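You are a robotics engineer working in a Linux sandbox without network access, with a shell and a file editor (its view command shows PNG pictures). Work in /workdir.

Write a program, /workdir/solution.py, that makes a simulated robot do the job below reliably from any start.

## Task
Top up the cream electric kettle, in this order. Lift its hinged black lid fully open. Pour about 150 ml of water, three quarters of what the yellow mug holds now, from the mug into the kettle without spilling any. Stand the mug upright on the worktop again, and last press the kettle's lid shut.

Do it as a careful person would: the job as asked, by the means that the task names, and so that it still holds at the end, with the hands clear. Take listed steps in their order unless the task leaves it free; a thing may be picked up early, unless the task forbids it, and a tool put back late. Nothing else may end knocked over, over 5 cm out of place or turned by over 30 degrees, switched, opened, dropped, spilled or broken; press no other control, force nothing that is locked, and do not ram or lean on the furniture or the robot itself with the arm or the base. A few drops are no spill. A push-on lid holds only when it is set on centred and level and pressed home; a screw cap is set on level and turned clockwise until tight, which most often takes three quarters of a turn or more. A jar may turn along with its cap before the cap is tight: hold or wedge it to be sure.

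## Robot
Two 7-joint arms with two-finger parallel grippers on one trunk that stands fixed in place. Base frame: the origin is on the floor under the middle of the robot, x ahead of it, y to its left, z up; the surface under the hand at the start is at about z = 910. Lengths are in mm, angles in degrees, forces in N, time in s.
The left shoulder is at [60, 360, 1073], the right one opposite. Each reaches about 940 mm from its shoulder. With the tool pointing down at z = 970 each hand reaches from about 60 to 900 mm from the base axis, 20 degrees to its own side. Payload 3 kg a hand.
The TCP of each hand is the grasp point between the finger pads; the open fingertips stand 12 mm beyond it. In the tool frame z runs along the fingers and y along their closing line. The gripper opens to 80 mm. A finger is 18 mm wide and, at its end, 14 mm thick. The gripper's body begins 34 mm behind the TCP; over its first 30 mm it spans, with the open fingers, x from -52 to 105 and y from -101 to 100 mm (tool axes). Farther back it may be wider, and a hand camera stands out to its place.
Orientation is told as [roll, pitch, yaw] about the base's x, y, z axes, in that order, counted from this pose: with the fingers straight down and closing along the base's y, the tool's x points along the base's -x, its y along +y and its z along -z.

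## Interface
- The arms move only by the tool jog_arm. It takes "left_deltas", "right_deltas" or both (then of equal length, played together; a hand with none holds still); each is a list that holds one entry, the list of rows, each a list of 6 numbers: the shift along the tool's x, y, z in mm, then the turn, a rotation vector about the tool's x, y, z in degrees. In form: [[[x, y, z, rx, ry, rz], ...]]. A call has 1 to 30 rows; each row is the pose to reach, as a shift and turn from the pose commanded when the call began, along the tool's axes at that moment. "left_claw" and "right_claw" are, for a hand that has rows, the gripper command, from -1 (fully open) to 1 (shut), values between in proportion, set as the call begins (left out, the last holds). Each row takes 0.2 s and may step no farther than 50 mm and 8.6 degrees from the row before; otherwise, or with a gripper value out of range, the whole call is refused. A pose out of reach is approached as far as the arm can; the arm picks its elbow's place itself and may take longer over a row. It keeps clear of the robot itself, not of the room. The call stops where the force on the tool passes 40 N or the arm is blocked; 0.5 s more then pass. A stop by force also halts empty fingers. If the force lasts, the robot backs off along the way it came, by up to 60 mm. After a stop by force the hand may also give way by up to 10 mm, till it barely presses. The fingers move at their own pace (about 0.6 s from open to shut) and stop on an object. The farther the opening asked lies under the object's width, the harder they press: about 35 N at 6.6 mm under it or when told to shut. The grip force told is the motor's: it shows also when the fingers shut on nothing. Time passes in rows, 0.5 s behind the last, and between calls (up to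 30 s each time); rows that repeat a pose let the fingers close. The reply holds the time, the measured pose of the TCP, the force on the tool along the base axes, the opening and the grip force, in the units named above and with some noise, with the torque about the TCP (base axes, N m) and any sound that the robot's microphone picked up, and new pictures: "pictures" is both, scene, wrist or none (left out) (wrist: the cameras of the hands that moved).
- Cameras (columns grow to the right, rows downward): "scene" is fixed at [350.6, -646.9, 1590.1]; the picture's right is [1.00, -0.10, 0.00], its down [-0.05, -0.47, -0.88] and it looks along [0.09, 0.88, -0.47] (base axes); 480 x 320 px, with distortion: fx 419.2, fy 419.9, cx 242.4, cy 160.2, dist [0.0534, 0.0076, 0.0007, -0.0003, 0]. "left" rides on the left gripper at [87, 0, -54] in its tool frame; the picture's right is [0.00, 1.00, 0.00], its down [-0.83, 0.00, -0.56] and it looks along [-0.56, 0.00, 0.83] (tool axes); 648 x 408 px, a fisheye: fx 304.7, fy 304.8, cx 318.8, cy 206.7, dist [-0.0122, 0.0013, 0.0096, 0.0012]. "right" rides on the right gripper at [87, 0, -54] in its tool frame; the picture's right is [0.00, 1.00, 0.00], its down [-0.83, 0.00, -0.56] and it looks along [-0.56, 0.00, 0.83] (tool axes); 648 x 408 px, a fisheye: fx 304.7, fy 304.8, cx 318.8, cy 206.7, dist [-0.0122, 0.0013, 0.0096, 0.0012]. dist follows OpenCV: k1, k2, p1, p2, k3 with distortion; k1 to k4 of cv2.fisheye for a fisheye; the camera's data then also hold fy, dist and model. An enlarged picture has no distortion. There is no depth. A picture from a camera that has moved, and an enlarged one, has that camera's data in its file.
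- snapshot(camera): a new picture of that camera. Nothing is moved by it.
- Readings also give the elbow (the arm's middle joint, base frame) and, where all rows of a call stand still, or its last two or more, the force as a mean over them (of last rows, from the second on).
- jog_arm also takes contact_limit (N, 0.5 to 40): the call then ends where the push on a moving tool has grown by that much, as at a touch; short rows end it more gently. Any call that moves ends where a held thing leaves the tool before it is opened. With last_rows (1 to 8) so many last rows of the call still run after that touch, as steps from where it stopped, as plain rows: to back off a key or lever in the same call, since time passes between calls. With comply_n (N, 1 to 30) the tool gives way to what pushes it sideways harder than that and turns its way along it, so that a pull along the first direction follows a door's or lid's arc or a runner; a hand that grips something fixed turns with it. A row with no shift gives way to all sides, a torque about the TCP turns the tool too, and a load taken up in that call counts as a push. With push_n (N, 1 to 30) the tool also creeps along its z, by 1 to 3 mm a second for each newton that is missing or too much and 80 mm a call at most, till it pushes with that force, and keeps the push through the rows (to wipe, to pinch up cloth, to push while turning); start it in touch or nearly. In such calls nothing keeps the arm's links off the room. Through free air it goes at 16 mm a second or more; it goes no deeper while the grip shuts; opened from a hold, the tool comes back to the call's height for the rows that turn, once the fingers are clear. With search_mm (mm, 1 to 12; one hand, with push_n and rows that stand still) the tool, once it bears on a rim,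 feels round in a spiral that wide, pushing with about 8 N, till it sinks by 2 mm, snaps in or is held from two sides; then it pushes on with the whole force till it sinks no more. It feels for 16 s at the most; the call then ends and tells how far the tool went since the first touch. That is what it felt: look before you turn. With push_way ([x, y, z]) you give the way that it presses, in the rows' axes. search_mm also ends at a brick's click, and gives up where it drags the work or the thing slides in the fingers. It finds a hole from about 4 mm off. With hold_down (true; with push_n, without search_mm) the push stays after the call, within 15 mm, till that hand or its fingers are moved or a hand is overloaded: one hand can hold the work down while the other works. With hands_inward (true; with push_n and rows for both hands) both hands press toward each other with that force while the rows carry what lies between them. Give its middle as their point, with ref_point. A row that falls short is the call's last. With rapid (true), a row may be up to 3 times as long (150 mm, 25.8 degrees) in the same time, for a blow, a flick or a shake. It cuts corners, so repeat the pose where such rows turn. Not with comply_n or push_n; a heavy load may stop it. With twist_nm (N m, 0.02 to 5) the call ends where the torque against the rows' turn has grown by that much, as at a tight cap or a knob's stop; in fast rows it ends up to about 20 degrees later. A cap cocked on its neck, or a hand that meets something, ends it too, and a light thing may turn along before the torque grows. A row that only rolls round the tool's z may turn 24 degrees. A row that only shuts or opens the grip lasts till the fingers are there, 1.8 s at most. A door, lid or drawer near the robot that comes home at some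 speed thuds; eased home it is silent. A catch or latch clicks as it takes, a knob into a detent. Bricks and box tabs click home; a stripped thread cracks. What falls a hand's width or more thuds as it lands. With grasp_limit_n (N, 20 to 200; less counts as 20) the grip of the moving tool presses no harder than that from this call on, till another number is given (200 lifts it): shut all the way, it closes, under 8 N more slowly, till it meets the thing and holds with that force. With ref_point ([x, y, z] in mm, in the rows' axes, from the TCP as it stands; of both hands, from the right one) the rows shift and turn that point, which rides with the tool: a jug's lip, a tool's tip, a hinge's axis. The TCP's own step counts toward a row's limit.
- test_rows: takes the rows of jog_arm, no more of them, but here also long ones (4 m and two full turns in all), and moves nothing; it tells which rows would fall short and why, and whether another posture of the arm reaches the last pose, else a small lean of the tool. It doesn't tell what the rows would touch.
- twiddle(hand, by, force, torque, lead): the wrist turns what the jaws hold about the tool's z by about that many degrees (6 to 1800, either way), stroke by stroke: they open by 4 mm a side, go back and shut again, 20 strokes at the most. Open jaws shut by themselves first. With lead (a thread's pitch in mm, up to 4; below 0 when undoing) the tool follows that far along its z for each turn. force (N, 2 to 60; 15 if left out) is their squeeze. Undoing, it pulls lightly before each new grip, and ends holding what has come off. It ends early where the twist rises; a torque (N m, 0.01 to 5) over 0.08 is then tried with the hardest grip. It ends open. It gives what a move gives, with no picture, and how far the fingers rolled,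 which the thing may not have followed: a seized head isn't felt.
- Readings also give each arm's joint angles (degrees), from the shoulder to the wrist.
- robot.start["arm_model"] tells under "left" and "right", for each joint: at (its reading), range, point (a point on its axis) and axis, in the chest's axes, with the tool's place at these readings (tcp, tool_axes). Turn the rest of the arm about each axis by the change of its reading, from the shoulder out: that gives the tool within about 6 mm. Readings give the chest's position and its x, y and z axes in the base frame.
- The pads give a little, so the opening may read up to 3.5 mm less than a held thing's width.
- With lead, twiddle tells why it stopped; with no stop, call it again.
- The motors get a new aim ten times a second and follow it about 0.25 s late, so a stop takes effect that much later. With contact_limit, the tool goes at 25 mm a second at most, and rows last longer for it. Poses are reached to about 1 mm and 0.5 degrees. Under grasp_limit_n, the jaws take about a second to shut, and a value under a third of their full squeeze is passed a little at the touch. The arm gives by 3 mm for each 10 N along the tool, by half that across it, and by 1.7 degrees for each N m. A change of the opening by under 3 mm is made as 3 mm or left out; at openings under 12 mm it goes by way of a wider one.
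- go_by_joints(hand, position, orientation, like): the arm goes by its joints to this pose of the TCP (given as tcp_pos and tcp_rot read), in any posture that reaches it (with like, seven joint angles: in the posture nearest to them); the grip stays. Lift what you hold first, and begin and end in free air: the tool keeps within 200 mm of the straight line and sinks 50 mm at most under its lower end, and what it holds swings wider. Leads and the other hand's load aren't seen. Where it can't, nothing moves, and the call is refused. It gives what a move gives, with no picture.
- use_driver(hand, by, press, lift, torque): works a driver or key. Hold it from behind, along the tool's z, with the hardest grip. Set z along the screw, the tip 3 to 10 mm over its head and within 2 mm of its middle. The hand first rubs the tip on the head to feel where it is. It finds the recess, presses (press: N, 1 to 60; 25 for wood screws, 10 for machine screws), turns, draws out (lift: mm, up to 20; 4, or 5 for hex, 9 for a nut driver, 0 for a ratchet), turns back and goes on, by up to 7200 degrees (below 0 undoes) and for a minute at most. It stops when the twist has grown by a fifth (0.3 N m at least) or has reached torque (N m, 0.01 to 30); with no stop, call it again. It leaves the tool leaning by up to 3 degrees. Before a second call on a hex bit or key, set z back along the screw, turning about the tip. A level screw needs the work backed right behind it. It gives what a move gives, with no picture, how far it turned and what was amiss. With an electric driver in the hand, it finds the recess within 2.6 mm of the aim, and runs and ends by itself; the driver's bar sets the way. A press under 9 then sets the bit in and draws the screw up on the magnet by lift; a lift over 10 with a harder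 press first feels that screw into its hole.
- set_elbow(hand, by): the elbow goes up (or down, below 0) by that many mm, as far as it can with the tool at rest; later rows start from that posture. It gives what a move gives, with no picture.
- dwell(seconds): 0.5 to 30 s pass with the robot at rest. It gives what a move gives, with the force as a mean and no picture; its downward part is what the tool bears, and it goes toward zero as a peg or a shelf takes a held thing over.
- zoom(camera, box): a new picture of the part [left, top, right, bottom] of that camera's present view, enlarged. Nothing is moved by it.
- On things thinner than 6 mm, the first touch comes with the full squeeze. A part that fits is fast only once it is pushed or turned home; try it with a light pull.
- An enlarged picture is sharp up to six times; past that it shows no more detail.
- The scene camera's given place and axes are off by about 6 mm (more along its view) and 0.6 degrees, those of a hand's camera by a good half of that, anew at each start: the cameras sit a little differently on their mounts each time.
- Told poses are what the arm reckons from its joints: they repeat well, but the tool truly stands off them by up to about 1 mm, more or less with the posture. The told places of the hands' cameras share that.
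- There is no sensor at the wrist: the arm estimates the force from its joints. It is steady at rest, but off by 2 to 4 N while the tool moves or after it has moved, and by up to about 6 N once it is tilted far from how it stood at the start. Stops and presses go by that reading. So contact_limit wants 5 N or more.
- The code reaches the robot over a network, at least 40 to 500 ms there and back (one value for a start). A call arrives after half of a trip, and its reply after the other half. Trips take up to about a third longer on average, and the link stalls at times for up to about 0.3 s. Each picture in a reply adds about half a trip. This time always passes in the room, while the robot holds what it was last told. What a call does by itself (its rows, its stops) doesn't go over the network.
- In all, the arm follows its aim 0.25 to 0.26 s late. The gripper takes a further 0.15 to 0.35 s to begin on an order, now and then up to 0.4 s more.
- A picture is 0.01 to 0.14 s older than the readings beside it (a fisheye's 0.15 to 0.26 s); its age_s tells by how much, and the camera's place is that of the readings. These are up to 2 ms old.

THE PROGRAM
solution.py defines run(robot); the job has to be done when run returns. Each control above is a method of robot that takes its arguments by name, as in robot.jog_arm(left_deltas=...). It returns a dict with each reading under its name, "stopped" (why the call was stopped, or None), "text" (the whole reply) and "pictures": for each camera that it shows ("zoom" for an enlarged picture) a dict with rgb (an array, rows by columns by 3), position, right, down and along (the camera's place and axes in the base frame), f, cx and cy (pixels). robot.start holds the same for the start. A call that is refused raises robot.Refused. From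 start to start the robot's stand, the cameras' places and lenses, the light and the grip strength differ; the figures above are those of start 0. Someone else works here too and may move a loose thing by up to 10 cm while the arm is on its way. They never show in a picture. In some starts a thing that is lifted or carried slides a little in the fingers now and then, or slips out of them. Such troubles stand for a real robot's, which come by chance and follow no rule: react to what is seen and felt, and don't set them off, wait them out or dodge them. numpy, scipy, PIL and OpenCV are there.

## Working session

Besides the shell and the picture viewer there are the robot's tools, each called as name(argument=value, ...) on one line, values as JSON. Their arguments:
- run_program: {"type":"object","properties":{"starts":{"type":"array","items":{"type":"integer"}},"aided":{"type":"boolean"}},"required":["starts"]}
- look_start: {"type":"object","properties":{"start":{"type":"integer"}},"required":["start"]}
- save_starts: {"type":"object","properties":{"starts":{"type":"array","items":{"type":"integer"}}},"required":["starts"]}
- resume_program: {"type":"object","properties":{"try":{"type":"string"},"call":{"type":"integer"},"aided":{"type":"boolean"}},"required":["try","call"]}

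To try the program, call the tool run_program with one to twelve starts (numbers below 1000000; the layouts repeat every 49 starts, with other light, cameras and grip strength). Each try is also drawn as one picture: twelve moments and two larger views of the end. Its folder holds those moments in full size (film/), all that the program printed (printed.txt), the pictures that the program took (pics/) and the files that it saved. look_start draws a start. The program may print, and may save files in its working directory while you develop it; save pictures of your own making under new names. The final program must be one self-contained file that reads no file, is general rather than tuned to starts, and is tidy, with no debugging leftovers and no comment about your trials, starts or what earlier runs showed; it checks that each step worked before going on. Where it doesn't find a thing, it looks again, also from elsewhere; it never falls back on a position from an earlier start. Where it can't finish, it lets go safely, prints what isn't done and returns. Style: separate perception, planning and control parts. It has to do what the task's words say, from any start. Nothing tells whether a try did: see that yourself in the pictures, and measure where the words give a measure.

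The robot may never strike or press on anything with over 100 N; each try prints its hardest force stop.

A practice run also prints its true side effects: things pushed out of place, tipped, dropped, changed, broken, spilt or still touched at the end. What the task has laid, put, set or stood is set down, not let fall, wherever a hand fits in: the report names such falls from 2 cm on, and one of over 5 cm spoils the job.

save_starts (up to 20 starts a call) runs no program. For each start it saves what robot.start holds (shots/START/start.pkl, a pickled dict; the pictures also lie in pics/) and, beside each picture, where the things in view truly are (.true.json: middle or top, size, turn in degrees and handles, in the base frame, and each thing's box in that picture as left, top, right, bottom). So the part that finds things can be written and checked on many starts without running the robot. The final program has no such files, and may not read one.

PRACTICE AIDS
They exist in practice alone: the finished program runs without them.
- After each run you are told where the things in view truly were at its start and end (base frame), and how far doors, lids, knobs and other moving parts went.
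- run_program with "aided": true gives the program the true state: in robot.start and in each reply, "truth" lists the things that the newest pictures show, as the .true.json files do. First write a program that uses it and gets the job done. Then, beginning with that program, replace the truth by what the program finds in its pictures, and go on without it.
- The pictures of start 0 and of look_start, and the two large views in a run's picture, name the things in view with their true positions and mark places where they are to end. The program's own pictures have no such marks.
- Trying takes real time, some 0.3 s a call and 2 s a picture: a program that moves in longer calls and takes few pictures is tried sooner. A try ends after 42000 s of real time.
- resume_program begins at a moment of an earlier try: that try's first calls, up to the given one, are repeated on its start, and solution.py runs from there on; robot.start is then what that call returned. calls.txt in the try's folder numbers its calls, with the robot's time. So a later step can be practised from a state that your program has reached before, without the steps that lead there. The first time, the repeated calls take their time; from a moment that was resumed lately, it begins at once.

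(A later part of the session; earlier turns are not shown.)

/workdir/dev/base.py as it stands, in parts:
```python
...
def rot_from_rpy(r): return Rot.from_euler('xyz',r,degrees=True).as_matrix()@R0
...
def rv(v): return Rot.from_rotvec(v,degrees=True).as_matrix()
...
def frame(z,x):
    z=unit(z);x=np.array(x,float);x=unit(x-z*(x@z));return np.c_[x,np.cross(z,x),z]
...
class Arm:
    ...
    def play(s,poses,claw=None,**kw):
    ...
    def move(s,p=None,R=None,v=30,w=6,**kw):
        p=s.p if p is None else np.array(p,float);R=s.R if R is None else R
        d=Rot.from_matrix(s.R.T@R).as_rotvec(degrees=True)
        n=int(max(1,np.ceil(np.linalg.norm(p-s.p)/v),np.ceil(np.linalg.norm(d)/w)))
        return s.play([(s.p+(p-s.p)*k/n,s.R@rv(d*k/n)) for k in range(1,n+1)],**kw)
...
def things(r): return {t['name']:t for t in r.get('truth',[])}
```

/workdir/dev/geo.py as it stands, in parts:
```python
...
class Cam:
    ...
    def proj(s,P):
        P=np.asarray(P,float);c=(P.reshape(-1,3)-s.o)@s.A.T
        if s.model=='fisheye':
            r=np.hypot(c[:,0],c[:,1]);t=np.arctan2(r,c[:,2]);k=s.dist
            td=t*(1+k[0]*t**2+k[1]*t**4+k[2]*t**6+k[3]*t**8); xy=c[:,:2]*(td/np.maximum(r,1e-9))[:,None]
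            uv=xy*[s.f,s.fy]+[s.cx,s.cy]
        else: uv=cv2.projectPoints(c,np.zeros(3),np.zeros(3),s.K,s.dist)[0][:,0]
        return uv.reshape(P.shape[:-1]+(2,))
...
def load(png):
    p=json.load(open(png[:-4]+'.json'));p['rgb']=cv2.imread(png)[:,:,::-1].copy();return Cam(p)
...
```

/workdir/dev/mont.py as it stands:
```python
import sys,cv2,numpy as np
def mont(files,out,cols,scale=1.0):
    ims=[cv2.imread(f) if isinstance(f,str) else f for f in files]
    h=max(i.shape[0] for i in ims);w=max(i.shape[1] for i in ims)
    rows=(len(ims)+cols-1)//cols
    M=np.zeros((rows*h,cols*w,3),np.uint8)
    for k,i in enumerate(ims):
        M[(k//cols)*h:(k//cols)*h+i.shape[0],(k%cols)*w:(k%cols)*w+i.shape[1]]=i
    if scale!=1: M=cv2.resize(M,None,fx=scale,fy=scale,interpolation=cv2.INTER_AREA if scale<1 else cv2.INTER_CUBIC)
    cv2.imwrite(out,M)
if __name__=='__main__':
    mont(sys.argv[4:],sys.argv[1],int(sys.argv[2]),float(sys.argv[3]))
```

View /workdir/dev/m1.png

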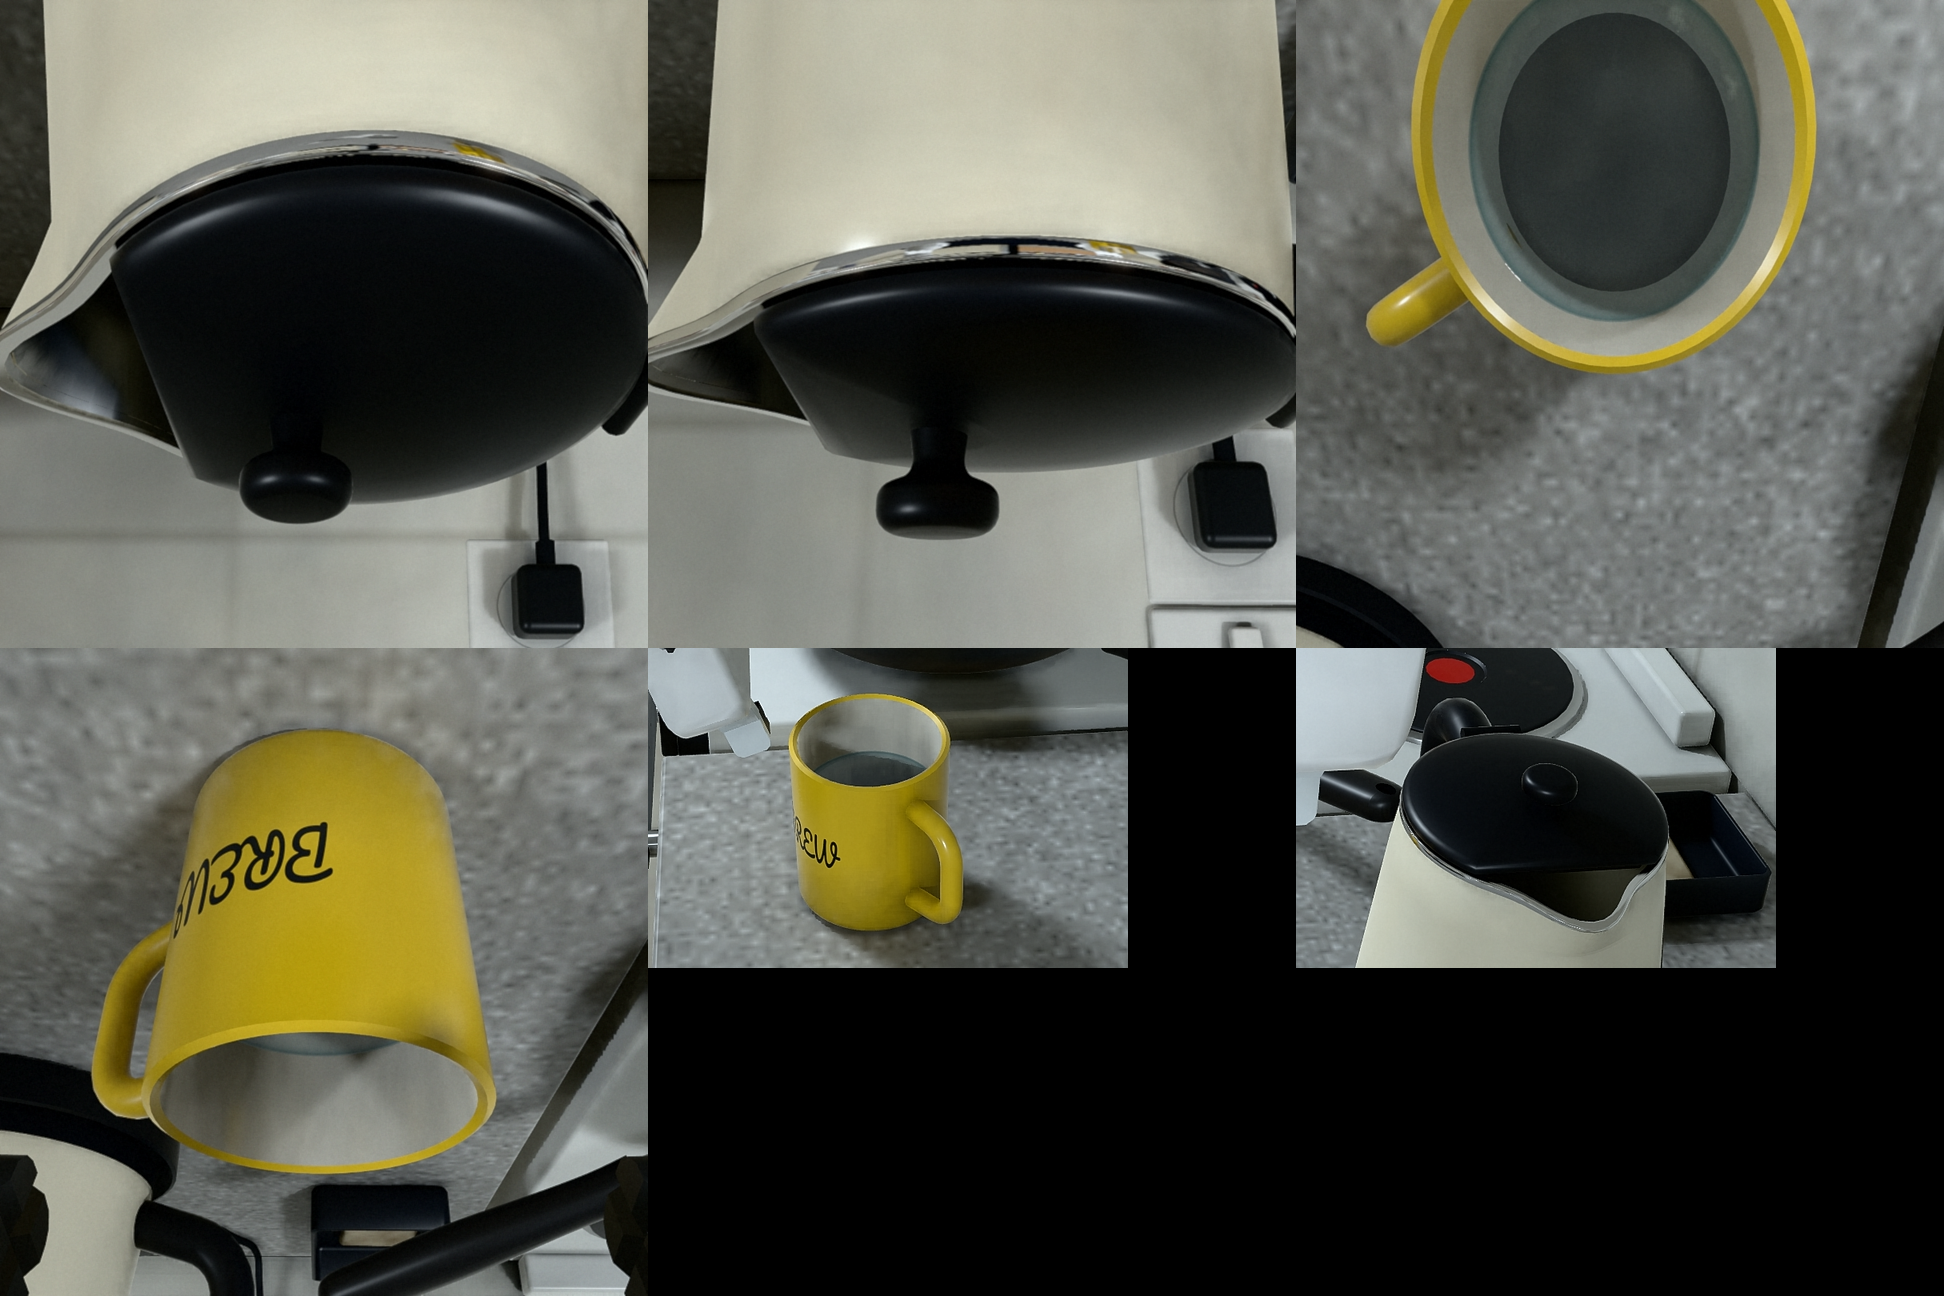

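View /workdir/dev/m2.png

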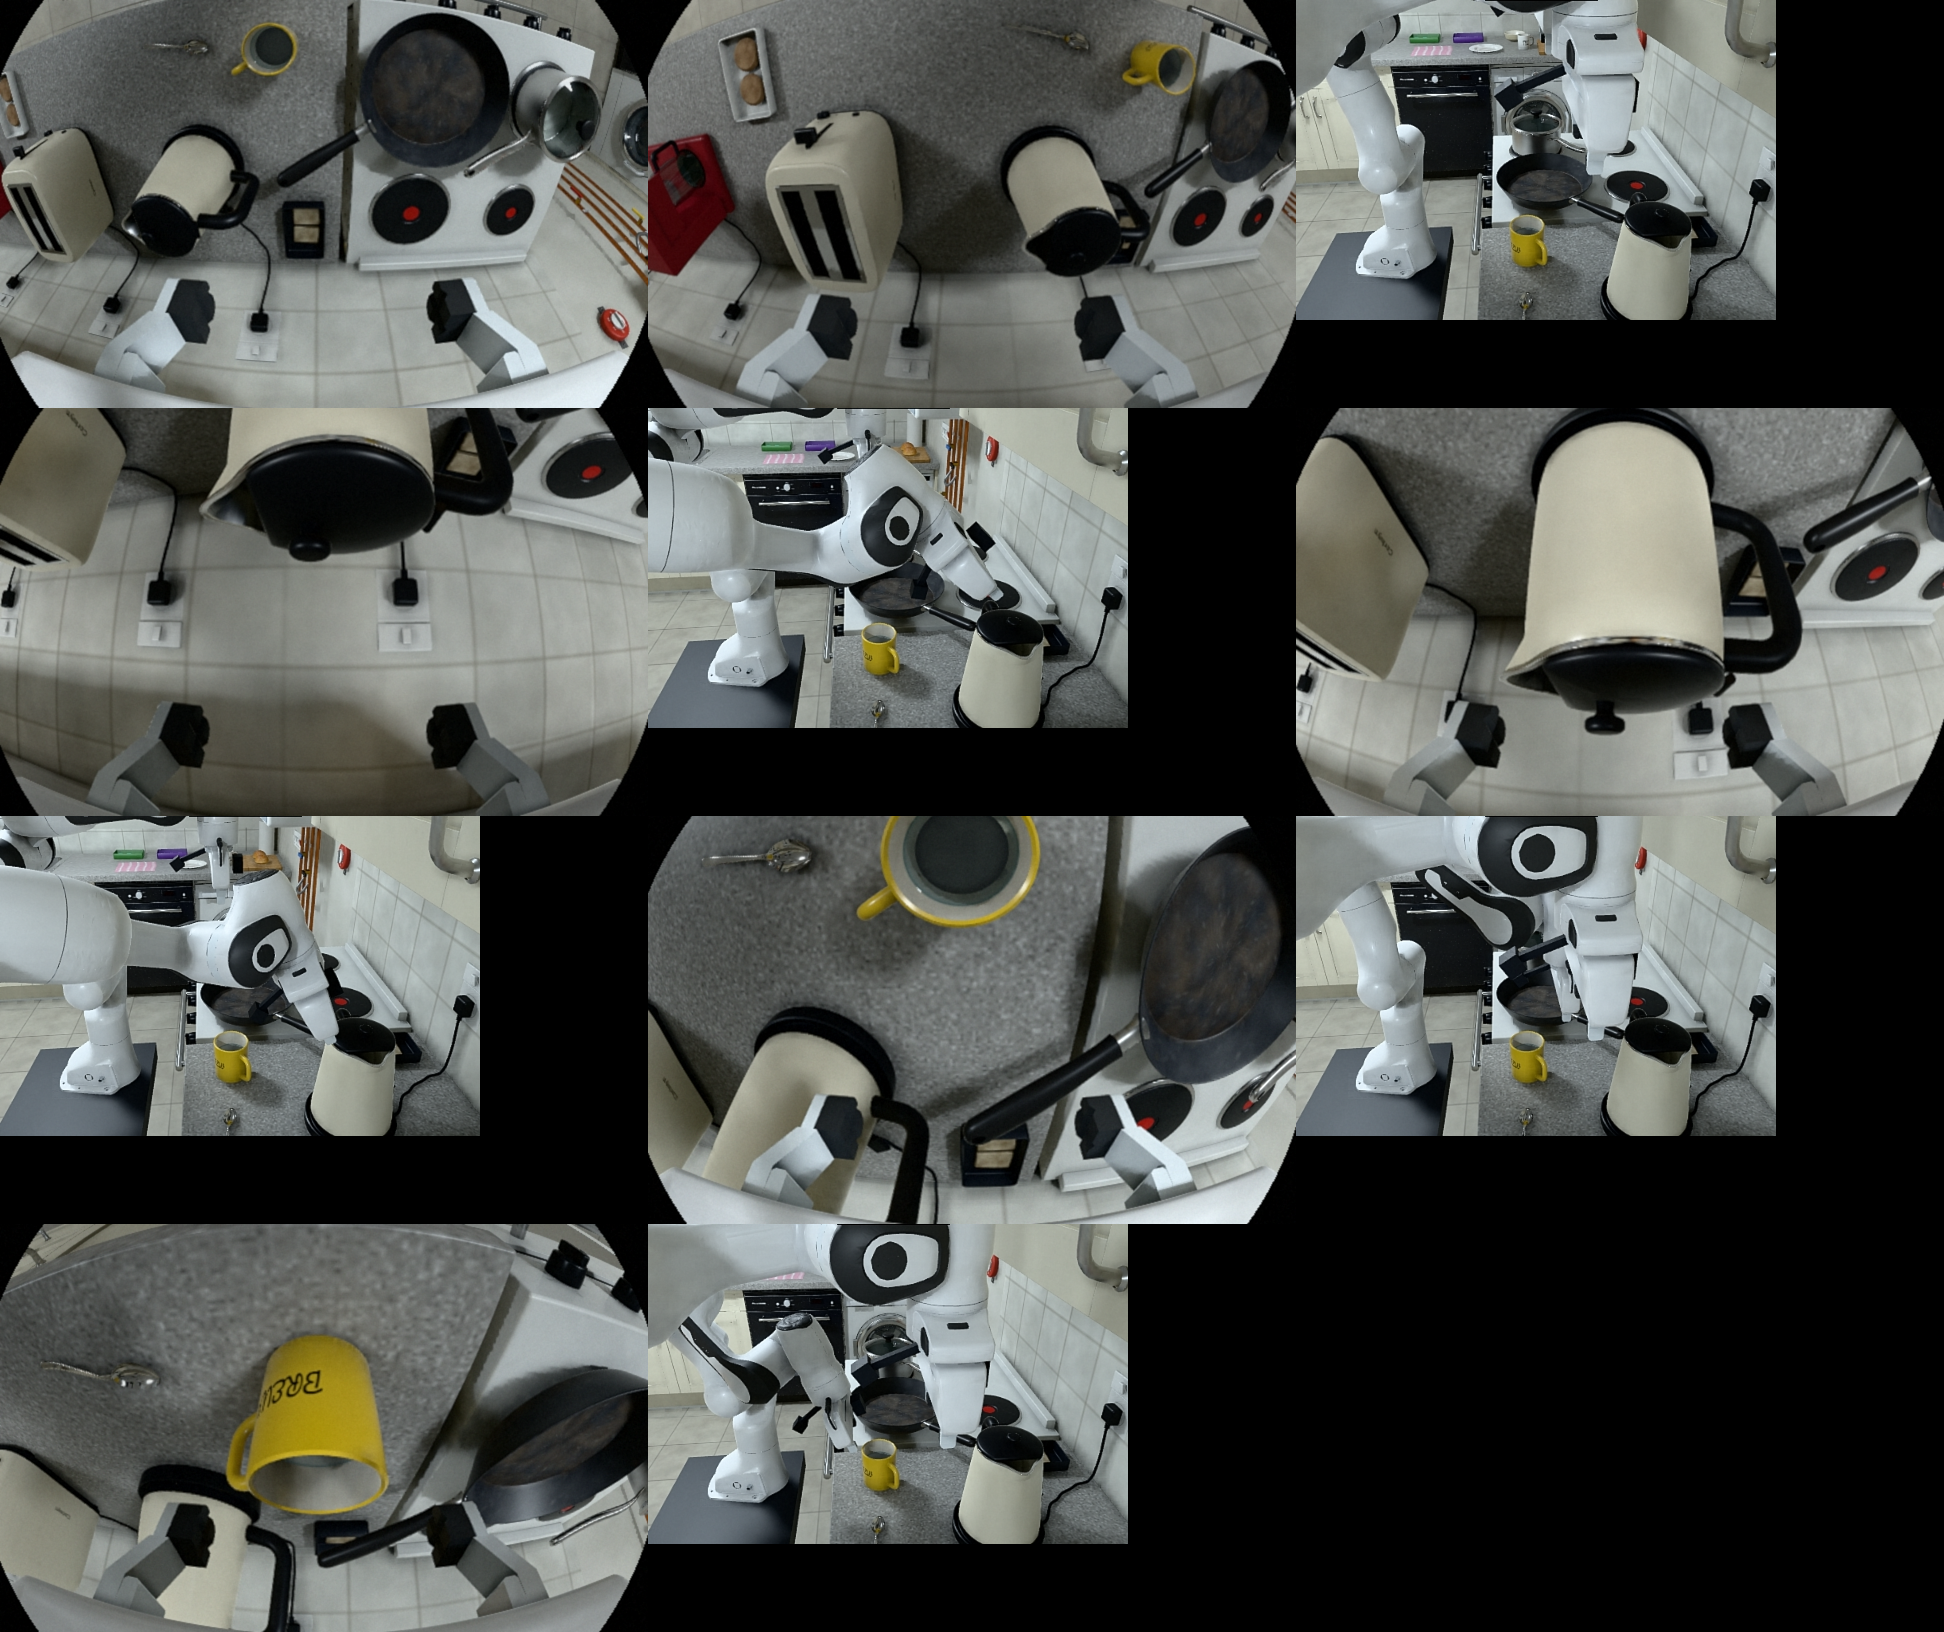

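```bash
cd /workdir/dev; python3 - <<'E'
from geo import *
import cv2
P='../runs/003_start0/pics/'
a=np.linspace(0,2*np.pi,200)
def circ(c,r,z): return np.c_[c[0]+r*np.cos(a),c[1]+r*np.sin(a),np.full_like(a,z)]
def draw(cam,curves):
    im=cam.rgb[:,:,::-1].copy()
    for P_,col in curves:
        cv2.polylines(im,[np.round(cam.proj(P_)*16).astype(np.int32)],False,col,1,cv2.LINE_AA,4)
    return im
mc=np.array([399-19.5*.5,114+19.5*.866])
ims=[]
for f in ['009_zoom','011_zoom','012_zoom']:
    c=load(P+f+'.png')
    ims.append(draw(c,[(circ(mc,39,1002),(0,0,255)),(circ(mc,35,1002),(255,0,0)),(circ(mc,39,912),(0,0,255)),(circ(mc,35,970),(0,255,0)),(circ(mc,35,916),(255,0,255))]))
for f in ['004_zoom','006_zoom','013_zoom']:
    c=load(P+f+'.png')
    ims.append(draw(c,[(circ((620,-38),60,1122),(0,0,255)),(circ((620,-51),10,1148),(255,0,0)),(circ((620,-51),10,1140),(0,255,0))]))
from mont import mont
mont(ims,'m1.png',3)
E
```

```text
(no output)
```

View /workdir/dev/m1.png

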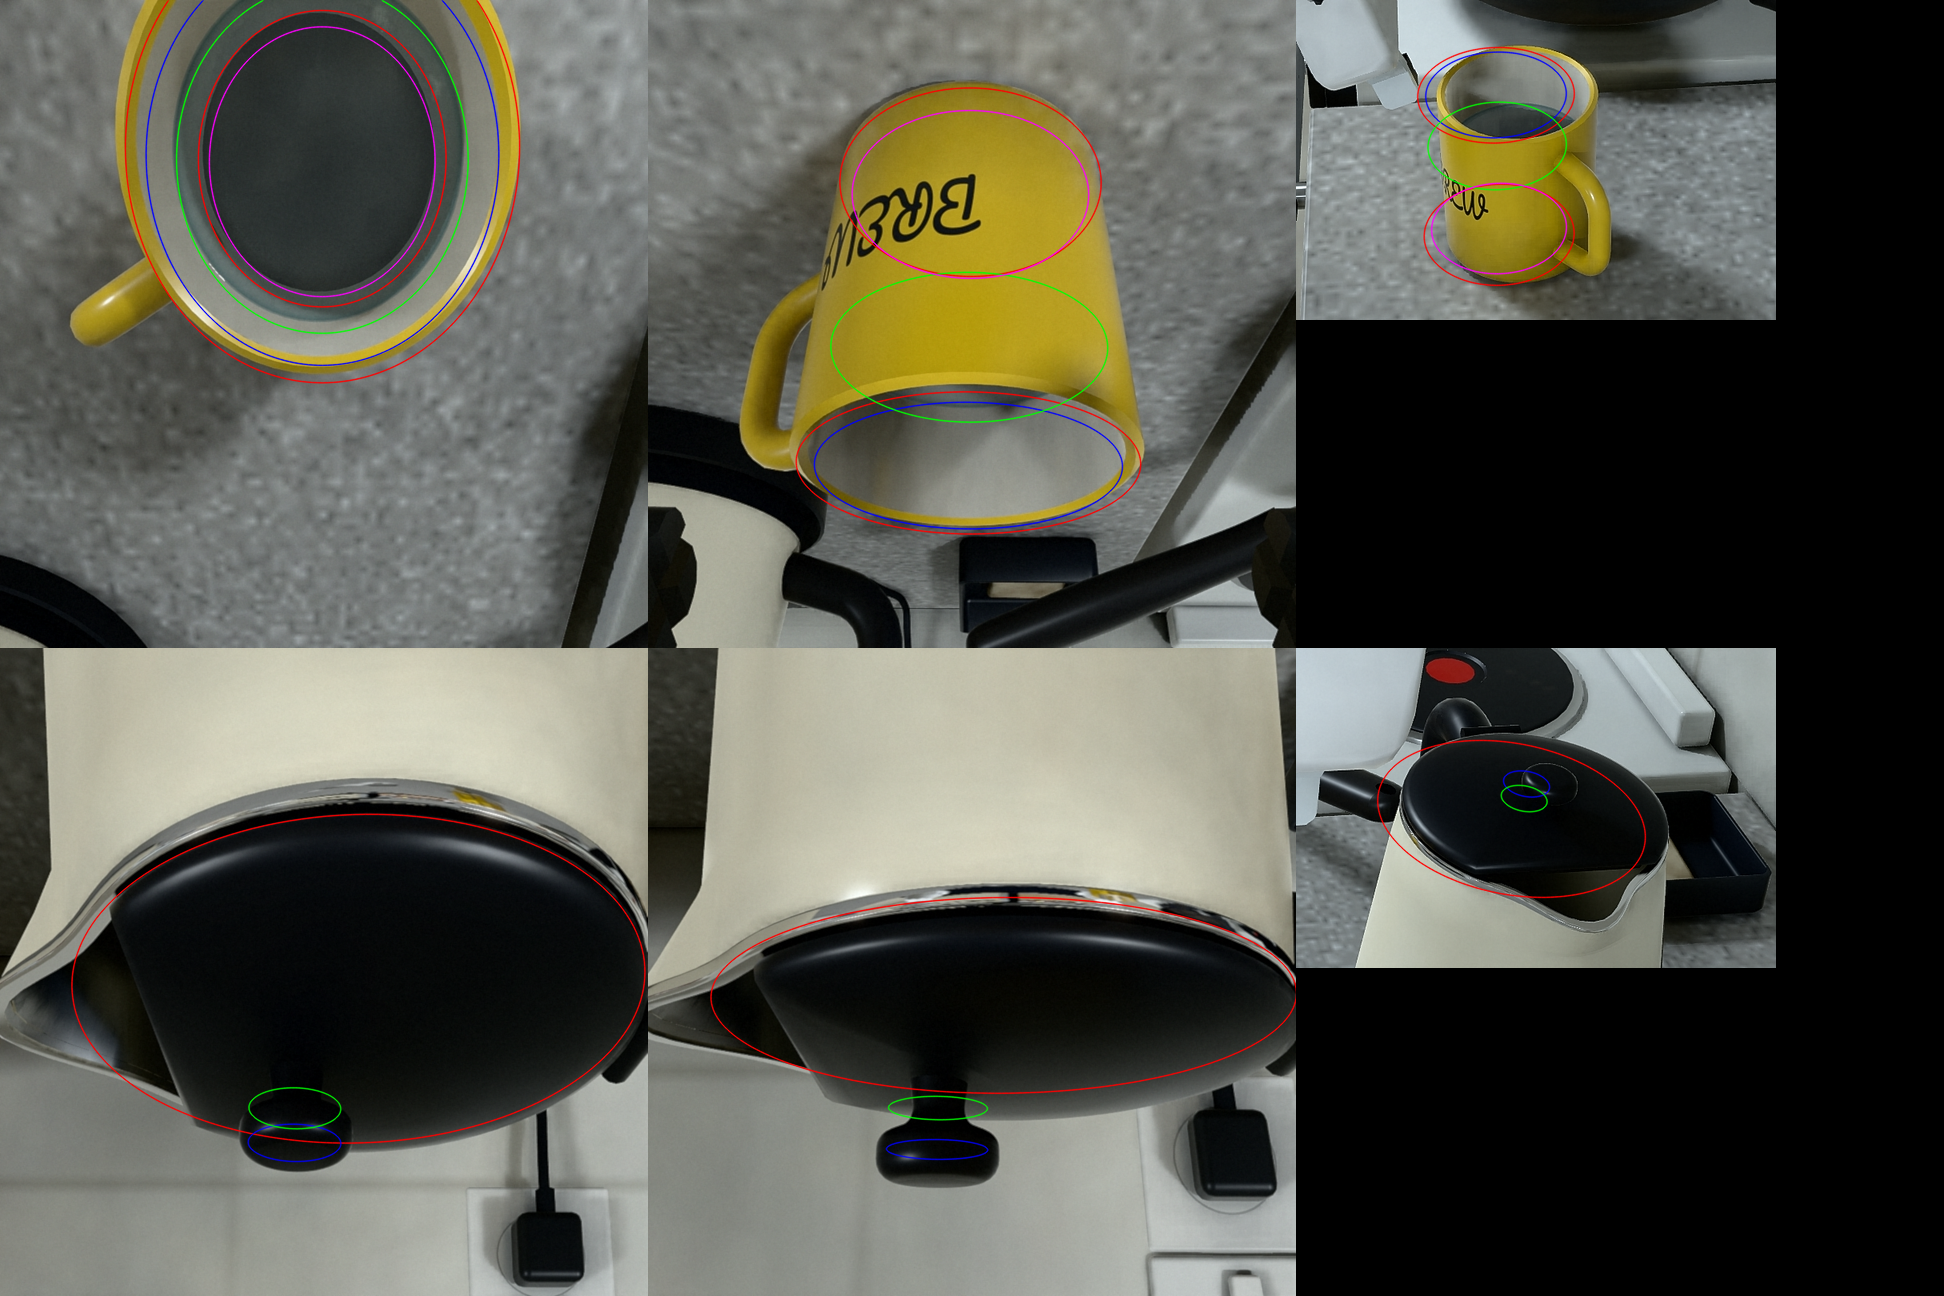

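```bash
cd /workdir/dev; cat > kin.py <<'E'
import numpy as np,pickle
from scipy.spatial.transform import Rotation as Rot
from base import *
S=pickle.load(open('/workdir/shots/0/start.pkl','rb'))
def axrot(a,t):
    K=np.array([[0,-a[2],a[1]],[a[2],0,-a[0]],[-a[1],a[0],0]]);return np.eye(3)+np.sin(t)*K+(1-np.cos(t))*K@K
class Kin:
    def __init__(s,h,start=S):
        m=start['arm_model'][h];s.q0=np.array(m['at']);s.rng=np.array(m['range']);o=np.array(start['chest position'])
        s.pt=np.array(m['point'])+o;s.ax=np.array(m['axis']);s.ax/=np.linalg.norm(s.ax,axis=1)[:,None];s.tcp=np.array(m['tcp'])+o;s.Rt=np.array(m['tool_axes']).T
    def fk(s,q):
        R=np.eye(3);t=np.zeros(3);P=[];A=[]
        for i in range(7):
            P.append(R@s.pt[i]+t);A.append(R@s.ax[i]);Q=axrot(s.ax[i],np.radians(q[i]-s.q0[i]))
            t=t+R@(s.pt[i]-Q@s.pt[i]);R=R@Q
        return R@s.tcp+t,R@s.Rt,np.array(P),np.array(A)
    def ik(s,p,R,q,it=60,centre=0.05):
        q=np.array(q,float);mid=s.rng.mean(1);half=(s.rng[:,1]-s.rng[:,0])/2
        for k in range(it):
            pp,RR,P,A=s.fk(q);e=np.r_[(p-pp)/300,Rot.from_matrix(R@RR.T).as_rotvec()]
            J=np.r_[np.cross(A,pp-P).T/300,A.T];Ji=J.T@np.linalg.inv(J@J.T+1e-3*np.eye(6))
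            u=(q-mid)/half;g=-u**5*centre*(k<it-8)*4
            dq=Ji@e+(np.eye(7)-Ji@J)@g;dq*=min(1,0.4/np.abs(dq).max())
            q=np.clip(q+np.degrees(dq),s.rng[:,0],s.rng[:,1])
        return q,np.linalg.norm(e)*300
    def margin(s,q): return np.min(np.minimum(q-s.rng[:,0],s.rng[:,1]-q))
def side(head,pitch,roll=0):
    h=np.radians(head);p=np.radians(pitch);z=np.array([np.cos(h)*np.cos(p),np.sin(h)*np.cos(p),-np.sin(p)]);x=np.array([np.cos(h)*np.sin(p),np.sin(h)*np.sin(p),np.cos(p)])
    return frame(z,x)@rv([0,0,roll])
def sols(K,p,R,n=40,seed=0):
    g=np.random.default_rng(seed);out=[]
    for i in range(n):
        q,e=K.ik(np.array(p,float),R,g.uniform(K.rng[:,0],K.rng[:,1])*[.6,.6,.6,1,1,1,1],it=80)
        if e<1 and not any(np.abs(q-o).max()<25 for o in out): out.append(q)
    return sorted(out,key=lambda q:-K.margin(q))
E
python3 - <<'E'
from kin import *
np.set_printoptions(precision=0,suppress=True,linewidth=200)
for h in ['left','right']:
  K=Kin(h)
  for mug in [(389,131),(489,81)]:
    for head in [-30,0]:
        print(h,mug,head)
        for q in sols(K,[*mug,955],side(head,0))[:5]:
            _,_,P,_=K.fk(q);print('   ',q,round(K.margin(q)),'elbow',P[3],'wrist',P[5])
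  for k in [(620,-38),(720,-88)]:
        print(h,'pour',k)
        for q in sols(K,[k[0]-75,k[1]-20,1175],side(15,72))[:5]:
            _,_,P,_=K.fk(q);print('   ',q,round(K.margin(q)),'elbow',P[3],'wrist',P[5])
E
```

```text
left (389, 131) -30
    [ -27.  -53.   97.  173. -149.   57.   44.] 1 elbow [-135.  170. 1254.] wrist [ 179.  182. 1018.]
    [-85.  77.  68. 173. 150.  60. -71.] 1 elbow [ 165.  666. 1116.] wrist [251. 307. 983.]
    [  97.  -73. -110.  173.  151.   62.  -68.] 1 elbow [ 173.  659. 1141.] wrist [250. 305. 988.]
left (389, 131) 0
    [ -24.  -53.   93.  164. -105.   36.    5.] 10 elbow [-140.  182. 1259.] wrist [ 182.  123. 1043.]
    [ -30.  -87.  130.  166.   69.  -23. -123.] 8 elbow [-184.  146. 1037.] wrist [182. 205. 907.]
    [ -19.  -13.   81.  167. -115.   72.   -8.] 7 elbow [  30.  264. 1384.] wrist [ 182.  143. 1042.]
    [  20.   -3.   41.  168. -118.   81.  -12.] 6 elbow [  83.  295. 1392.] wrist [ 182.  149. 1041.]
    [  45.   -3.   15.  168. -119.   82.  -12.] 6 elbow [  90.  299. 1392.] wrist [ 182.  150. 1041.]
left (489, 81) -30
    [ -50.  -60.  103.  154. -159.   57.   50.] 5 elbow [ -58.   91. 1216.] wrist [ 276.  126. 1011.]
    [ 128.   54.  -77.  155. -160.   60.   45.] 4 elbow [ -40.  101. 1245.] wrist [ 279.  131. 1017.]
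    [-65.  73.  75. 155. 161.  62. -65.] 3 elbow [ 263.  606. 1144.] wrist [350. 254. 992.]
left (489, 81) 0
    [  85.   11.  -36.  151. -127.   72.  -12.] 23 elbow [ 118.  238. 1370.] wrist [ 282.  100. 1041.]
    [  54.    9.   -5.  151. -129.   77.  -15.] 23 elbow [ 142.  259. 1373.] wrist [ 282.  104. 1040.]
    [  28.    9.   21.  152. -131.   79.  -17.] 22 elbow [ 159.  275. 1372.] wrist [ 282.  107. 1039.]
    [   2.   12.   46.  152. -133.   83.  -20.] 22 elbow [ 181.  296. 1369.] wrist [ 282.  111. 1038.]
    [ -51.  -91.  118.  152.   48.  -28. -116.] 5 elbow [ -83.   70. 1029.] wrist [282. 160. 917.]
left pour (620, -38)
    [ -13.   18.   67.   94.  -35.   73. -105.] 80 elbow [ 202.  315. 1363.] wrist [ 441.    2. 1365.]
    [   9.   11.   40.   95.  -24.   70. -110.] 79 elbow [ 171.  290. 1372.] wrist [ 434.   -2. 1362.]
    [  43.    8.    2.   96.  -17.   68. -115.] 78 elbow [ 151.  271. 1374.] wrist [ 429.   -6. 1361.]
    [  84.   11.  -43.   96.   -8.   66. -120.] 78 elbow [ 128.  247. 1372.] wrist [ 423.  -12. 1358.]
    [ -67.  -42.   89.   95.   31.   72. -144.] 57 elbow [  56.  135. 1310.] wrist [ 404.  -42. 1350.]
left pour (720, -88)
    [  69.   39.  -45.   61.   13.   77. -132.] 55 elbow [ 201.  154. 1283.] wrist [ 512.  -76. 1354.]
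    [  43.   32.   -1.   61.  -15.   77. -121.] 55 elbow [ 235.  198. 1296.] wrist [ 522.  -63. 1358.]
    [  16.   39.   45.   59.  -43.   85. -111.] 53 elbow [ 278.  235. 1281.] wrist [ 533.  -53. 1362.]
    [   6.   53.   77.   57.  -70.   96. -105.] 46 elbow [ 313.  250. 1247.] wrist [ 541.  -48. 1365.]
    [ -99.  -58.   97.   59.   48.   86. -145.] 41 elbow [ 185.  105. 1234.] wrist [ 504.  -93. 1350.]
right (389, 131) -30
    [ 80.  38.  -3. 104. -75. 100. -38.] 61 elbow [ 110. -107. 1273.] wrist [ 183.  188. 1025.]
    [105.  43. -33. 105. -61.  86. -42.] 56 elbow [  33.  -92. 1258.] wrist [ 180.  183. 1020.]
    [ 45.  45.  39. 103. -95. 120. -36.] 54 elbow [ 214. -132. 1249.] wrist [ 184.  190. 1026.]
    [-50. -66. 115. 108. -33.  66. -57.] 33 elbow [ -78.  -81. 1170.] wrist [ 173.  170. 1003.]
    [-138.  -48. -136.  104.  -97.  123.  -36.] 26 elbow [ 227. -136. 1242.] wrist [ 184.  189. 1026.]
right (389, 131) 0
    [  86.   25.  -12.  126. -101.   79.  -28.] 48 elbow [  91. -156. 1326.] wrist [ 182.   90. 1033.]
    [  38.   30.   39.  127. -114.   97.  -33.] 47 elbow [ 198. -187. 1313.] wrist [ 182.   84. 1029.]
    [-41. -59. 109. 127. -69.  38. -31.] 40 elbow [-103. -114. 1213.] wrist [ 182.   86. 1030.]
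    [-141.  -30. -143.  127. -113.   97.  -32.] 21 elbow [ 194. -186. 1315.] wrist [ 182.   84. 1029.]
right (489, 81) -30
    [ 61.  35.   6. 108. -88.  96. -37.] 64 elbow [ 174. -137. 1283.] wrist [ 284.  139. 1026.]
    [  34.   42.   37.  108. -102.  111.  -38.] 57 elbow [ 247. -172. 1263.] wrist [ 283.  138. 1025.]
    [106.  47. -47. 109. -62.  70. -42.] 52 elbow [  45.  -85. 1248.] wrist [ 280.  133. 1020.]
    [-60. -65. 114. 111. -41.  55. -53.] 34 elbow [ -26.  -63. 1178.] wrist [ 275.  124. 1008.]
    [-145.  -42. -143.  108. -101.  111.  -38.] 19 elbow [ 246. -172. 1264.] wrist [ 283.  138. 1025.]
right (489, 81) 0
    [  85.   26.  -25.  127. -110.   68.  -23.] 47 elbow [ 112. -159. 1325.] wrist [ 282.   47. 1036.]
    [  61.   23.    1.  128. -116.   77.  -26.] 46 elbow [ 158. -184. 1330.] wrist [ 282.   42. 1034.]
    [  31.   27.   31.  129. -123.   87.  -31.] 41 elbow [ 214. -217. 1323.] wrist [ 282.   36. 1031.]
    [-54. -60. 107. 125. -88.  31. -17.] 39 elbow [ -44.  -82. 1210.] wrist [ 282.   55. 1039.]
    [-46. -94.  96. 131. -38.   3. -45.] 5 elbow [ -98.  -76. 1041.] wrist [ 282.   19. 1017.]
right pour (620, -38)
    [  97.  -16.  -58.  117.  -25.   57. -146.] 57 elbow [ 135. -398. 1389.] wrist [ 429. -140. 1349.]
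    [  63.   -9.  -28.  117.  -13.   54. -154.] 55 elbow [ 104. -359. 1396.] wrist [ 420. -131. 1347.]
    [ -53.   50.  111.  113.  -60.   79. -126.] 49 elbow [ 256. -490. 1299.] wrist [ 455. -156. 1356.]
    [  13.   -9.   19.  118.   -3.   53. -161.] 48 elbow [  83. -327. 1397.] wrist [ 414. -123. 1346.]
right pour (720, -88)
    [ -49.   49.  100.  100.  -60.   77. -138.] 50 elbow [ 271. -479. 1292.] wrist [ 538. -197. 1352.]
    [ -14.    4.   39.  105.   -7.   55. -167.] 42 elbow [ 156. -331. 1384.] wrist [ 509. -164. 1345.]
    [  22.    3.    2.  105.   -4.   54. -169.] 40 elbow [ 151. -320. 1384.] wrist [ 508. -161. 1345.]
    [  56.    4.  -33.  105.   -1.   54. -171.] 38 elbow [ 147. -311. 1384.] wrist [ 507. -159. 1345.]
    [ 128.  -33.  -87.  102.  -44.   66. -145.] 36 elbow [ 229. -444. 1339.] wrist [ 530. -191. 1349.]
```

```bash
cd /workdir/dev; python3 - <<'E'
from kin import *
np.set_printoptions(precision=0,suppress=True,linewidth=200)
def track(K,poses,q):
    out=[]
    for p,R in poses:
        q,e=K.ik(p,R,q,it=20,centre=0.02);out.append((q,e))
    return out
for h in ['right','left']:
  K=Kin(h)
  for kx,ky in [(620,-38),(720,-88)]:
   knob=np.array([kx,ky-13,1148.]);hinge=np.array([kx,ky+62,1125.])
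   for roll in [0,180]:
    for head,pitch in [(0,35),(30,35),(-30,35),(0,50)]:
        Rg=side(head,pitch,roll)
        Rs=rot_from_rpy([0,0,0]);q=K.q0.copy()
        sg=(1 if h=='right' else -1)
        pre=[(np.array([430,-sg*200,1300.]),rv([0,0,sg*a])@Rs) for a in np.linspace(0,180-roll,8)]
        Ra=pre[-1][1];d=Rot.from_matrix(Ra.T@Rg).as_rotvec(degrees=True)
        pre+=[(pre[-1][0]*(1-t)+knob*t,Ra@rv(d*t)) for t in np.linspace(0,1,8)]
        arc=[(hinge+rv([-a,0,0])@(knob-hinge),rv([-a,0,0])@Rg) for a in np.linspace(0,82,8)]
        o=track(K,pre+arc,q)
        print(h,kx,roll,head,pitch,'err',round(max(e for q,e in o[-8:])),'margin',round(min(K.margin(q) for q,e in o[-8:])),o[-8][0],o[-1][0])
E
```

```text
right 620 0 0 35 err 0 margin 52 [ 37.  -1.  -8. 122. -73.  25. -91.] [  52.   19.    0.   96.  -87.   85. -149.]
right 620 0 30 35 err 0 margin 26 [  94.   -2.  -65.  133.   -2.   -7. -180.] [  75.   20.  -32.   90.  -53.   71. -182.]
right 620 0 -30 35 err 0 margin 62 [ 41.   5.  -2. 111. -63.  59. -78.] [  58.   29.   -5.   93. -102.  102. -125.]
right 620 0 0 50 err 0 margin 55 [  46.   -0.  -16.  119.  -39.   32. -121.] [  61.   30.  -10.   80.  -75.   97. -154.]
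right 620 180 0 35 err 0 margin 31 [-17.  -2.  46. 122. -71.  24.  88.] [  15.   26.   46.   96. -101.   98.   31.]
right 620 180 30 35 err 0 margin 27 [ 29.  -0.   5. 131.  30.  -6. -28.] [ 28.  19.  26.  89. -70.  83.   3.]
right 620 180 -30 35 err 0 margin 15 [ -4.   8.  46. 111. -68.  64. 104.] [  32.   31.   28.   94. -115.  113.   52.]
right 620 180 0 50 err 0 margin 55 [  3.  -0.  28. 119. -39.  31.  59.] [ 34.  32.  27.  79. -92. 109.  27.]
right 720 0 0 35 err 0 margin 47 [  42.   11.  -24.  111.  -61.   14. -105.] [  58.   27.  -21.   87.  -83.   69. -152.]
right 720 0 30 35 err 0 margin 10 [ -21.   14.   45.  118.    7.   -2. -199.] [  26.   26.   18.   79.  -71.   75. -184.]
right 720 0 -30 35 err 0 margin 63 [ 42.  15. -14. 100. -60.  49. -86.] [  60.   36.  -23.   84.  -99.   87. -125.]
right 720 0 0 50 err 0 margin 49 [  46.   11.  -25.  107.  -22.   27. -140.] [  62.   39.  -28.   71.  -68.   83. -160.]
right 720 180 0 35 err 0 margin 39 [  2.  11.  19. 109. -71.  20.  80.] [ 28.  26.  18.  87. -97.  81.  28.]
right 720 180 30 35 err 0 margin 34 [ 10.  11.  17. 114.  47.   1. -51.] [ 58.  26. -25.  80. -53.  64.  -9.]
right 720 180 -30 35 err 0 margin 22 [  6.  16.  27.  99. -70.  57.  97.] [  36.   34.    9.   85. -114.   98.   53.]
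right 720 180 0 50 err 0 margin 63 [  8.  11.  15. 106. -35.  30.  48.] [ 40.  36.   7.  70. -87.  94.  22.]
left 620 0 0 35 err 152 margin 0 [ 44.   9.  -4. 110. -67.  34. -91.] [  22.   -3.    8.  118. -164.   21.   96.]
left 620 0 30 35 err 0 margin 30 [ 47.  18.   1.  94. -60.  68. -78.] [  76.   -3.  -38.  123.   62.   -3. -141.]
left 620 0 -30 35 err 254 margin 0 [  54.    9.  -23.  118.  -39.   -2. -138.] [ -36.   44.   70.  135.  -22.  -33. -144.]
left 620 0 0 50 err 124 margin 0 [  48.   10.   -9.  105.  -38.   39. -116.] [   7.   -4.   21.  121.  132.   30. -209.]
left 620 180 0 35 err 197 margin 0 [  0.  11.  43. 109. -75.  40.  92.] [ -46.   99.  110.  129. -154.   53.  119.]
left 620 180 30 35 err 0 margin 4 [ 14.  23.  42.  93. -73.  78. 106.] [ 22.  -2.  16. 122.  69.  -1.  34.]
left 620 180 -30 35 err 116 margin 0 [ 12.   9.  19. 115. -61.   3.  59.] [ -45.   99.  106.  122. -164.   26.  119.]
left 620 180 0 50 err 0 margin 32 [ 10.  12.  32. 104. -48.  43.  70.] [-20.  -6.  47. 122. 132.  32. -50.]
left 720 0 0 35 err 49 margin 0 [  50.   28.  -15.   84.  -50.   32. -106.] [ 48.  27. -29. 106. -22. -33. -68.]
left 720 0 30 35 err 0 margin 31 [ 50.  42.  -9.  59. -50.  69. -91.] [  5.  17.  27. 106.   7.  -2. -94.]
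left 720 0 -30 35 err 74 margin 0 [  41.   26.   -8.   94.  -12.    5. -164.] [ -24.   83.   88.  105.  -25.  -33. -179.]
left 720 0 0 50 err 0 margin 11 [  49.   31.  -14.   76.  -24.   44. -128.] [ -32.   56.   85.  108.   12.  -22. -162.]
left 720 180 0 35 err 33 margin 0 [ 22.  30.  22.  82. -71.  42.  81.] [ 26.  25.  -0. 107. -15. -33.  95.]
left 720 180 30 35 err 0 margin 8 [ 32.  44.  24.  58. -72.  79.  93.] [  5.  17.  27. 106.   7.  -2.  86.]
left 720 180 -30 35 err 76 margin 0 [ 21.  27.  14.  92. -42.   9.  38.] [-24.  84.  90. 105. -25. -33.  -1.]
left 720 180 0 50 err 0 margin 11 [ 23.  32.  21.  74. -47.  50.  62.] [-31.  51.  76. 109.  -8. -22.  43.]
```

```bash
cd /workdir; cat >> dev/base.py <<'E'
def side(head,pitch,roll=0):
    h=np.radians(head);p=np.radians(pitch);z=np.array([np.cos(h)*np.cos(p),np.sin(h)*np.cos(p),-np.sin(p)]);x=np.array([np.cos(h)*np.sin(p),np.sin(h)*np.sin(p),np.cos(p)])
    return frame(z,x)@rv([0,0,roll])
def tell(r,*names):
    T=things(r)
    for n in names:
        t=T.get(n)
        if t: print('   TRUE',n,{k:v for k,v in t.items() if k in('centre','yaw','tilt','now','foot_top_z') or k not in ('name','size','handles','moves','axis','pivot','shut_open')})
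def zoom_at(robot,r,cam,P,half):
    p=r['pictures'][cam];c=np.array([p['right'],p['down'],p['along']])@(np.array(P,float)-p['position'])
    if p.get('model')=='fisheye':
        rr=np.hypot(c[0],c[1]);xy=c[:2]/rr*np.arctan2(rr,c[2])
    else: xy=c[:2]/c[2]
    u,v=xy*p['f']+[p['cx'],p['cy']];H,W=p['rgb'].shape[:2]
    return robot.zoom(camera=cam,box=[int(max(0,u-half)),int(max(0,v-half)),int(min(W,u+half)),int(min(H,v+half))])
E
cat > dev/e2.py <<'E'
def run(robot):
    L=Arm(robot,'left');A=Arm(robot,'right')
    T=things(robot.start);knob=np.array(T['kettle lid']['handles'][0]);hinge=np.array(T['kettle lid']['pivot'])
    L.move([300,L.p[1],1300]);L.move([300,380,1300]);L.move([450,380,1230],rot_from_rpy([0,0,-90]))
    L.move([520,330,1230],rot_from_rpy([0,-40,-90]))
    A.move([400,-200,1300],rot_from_rpy([0,0,90]));A.move(None,rot_from_rpy([0,0,179]))
    Rg=side(10,40)
    r=A.move(knob-Rg[:,2]*70,Rg,claw=-0.1,pictures='both')
    r=A.move(knob,Rg,v=10,contact_limit=8,pictures='both');tell(r,'kettle lid','kettle')
    r=A.play([(A.p,A.R)]*5,claw=1,pictures='both');tell(r,'kettle lid','kettle')
    robot.snapshot(camera='left')
    prev=0
    for a in [2,4,6,8,12,20,30,45,60,70,76,80,82]:
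        n=max(1,int(np.ceil((a-prev)/3)))
        r=A.play([(hinge+rv([-b,0,0])@(knob-hinge),rv([-b,0,0])@Rg) for b in np.linspace(prev,a,n+1)[1:]],pictures='scene' if a not in(45,82) else 'both');tell(r,'kettle lid','kettle');prev=a
        if r['stopped']:break
    r=robot.snapshot(camera='left');zoom_at(robot,r,'left',hinge,110)
    r=A.play([(A.p,A.R)]*5,claw=-0.1,pictures='scene');tell(r,'kettle lid','kettle')
    r=A.move(A.p-A.R[:,2]*60,v=10,pictures='both');tell(r,'kettle lid','kettle')
    zoom_at(robot,r,'scene',hinge,60)
    r=robot.snapshot(camera='left');zoom_at(robot,r,'left',hinge,110)
E
cat dev/base.py dev/e2.py > solution.py
```

```text
(no output)
```

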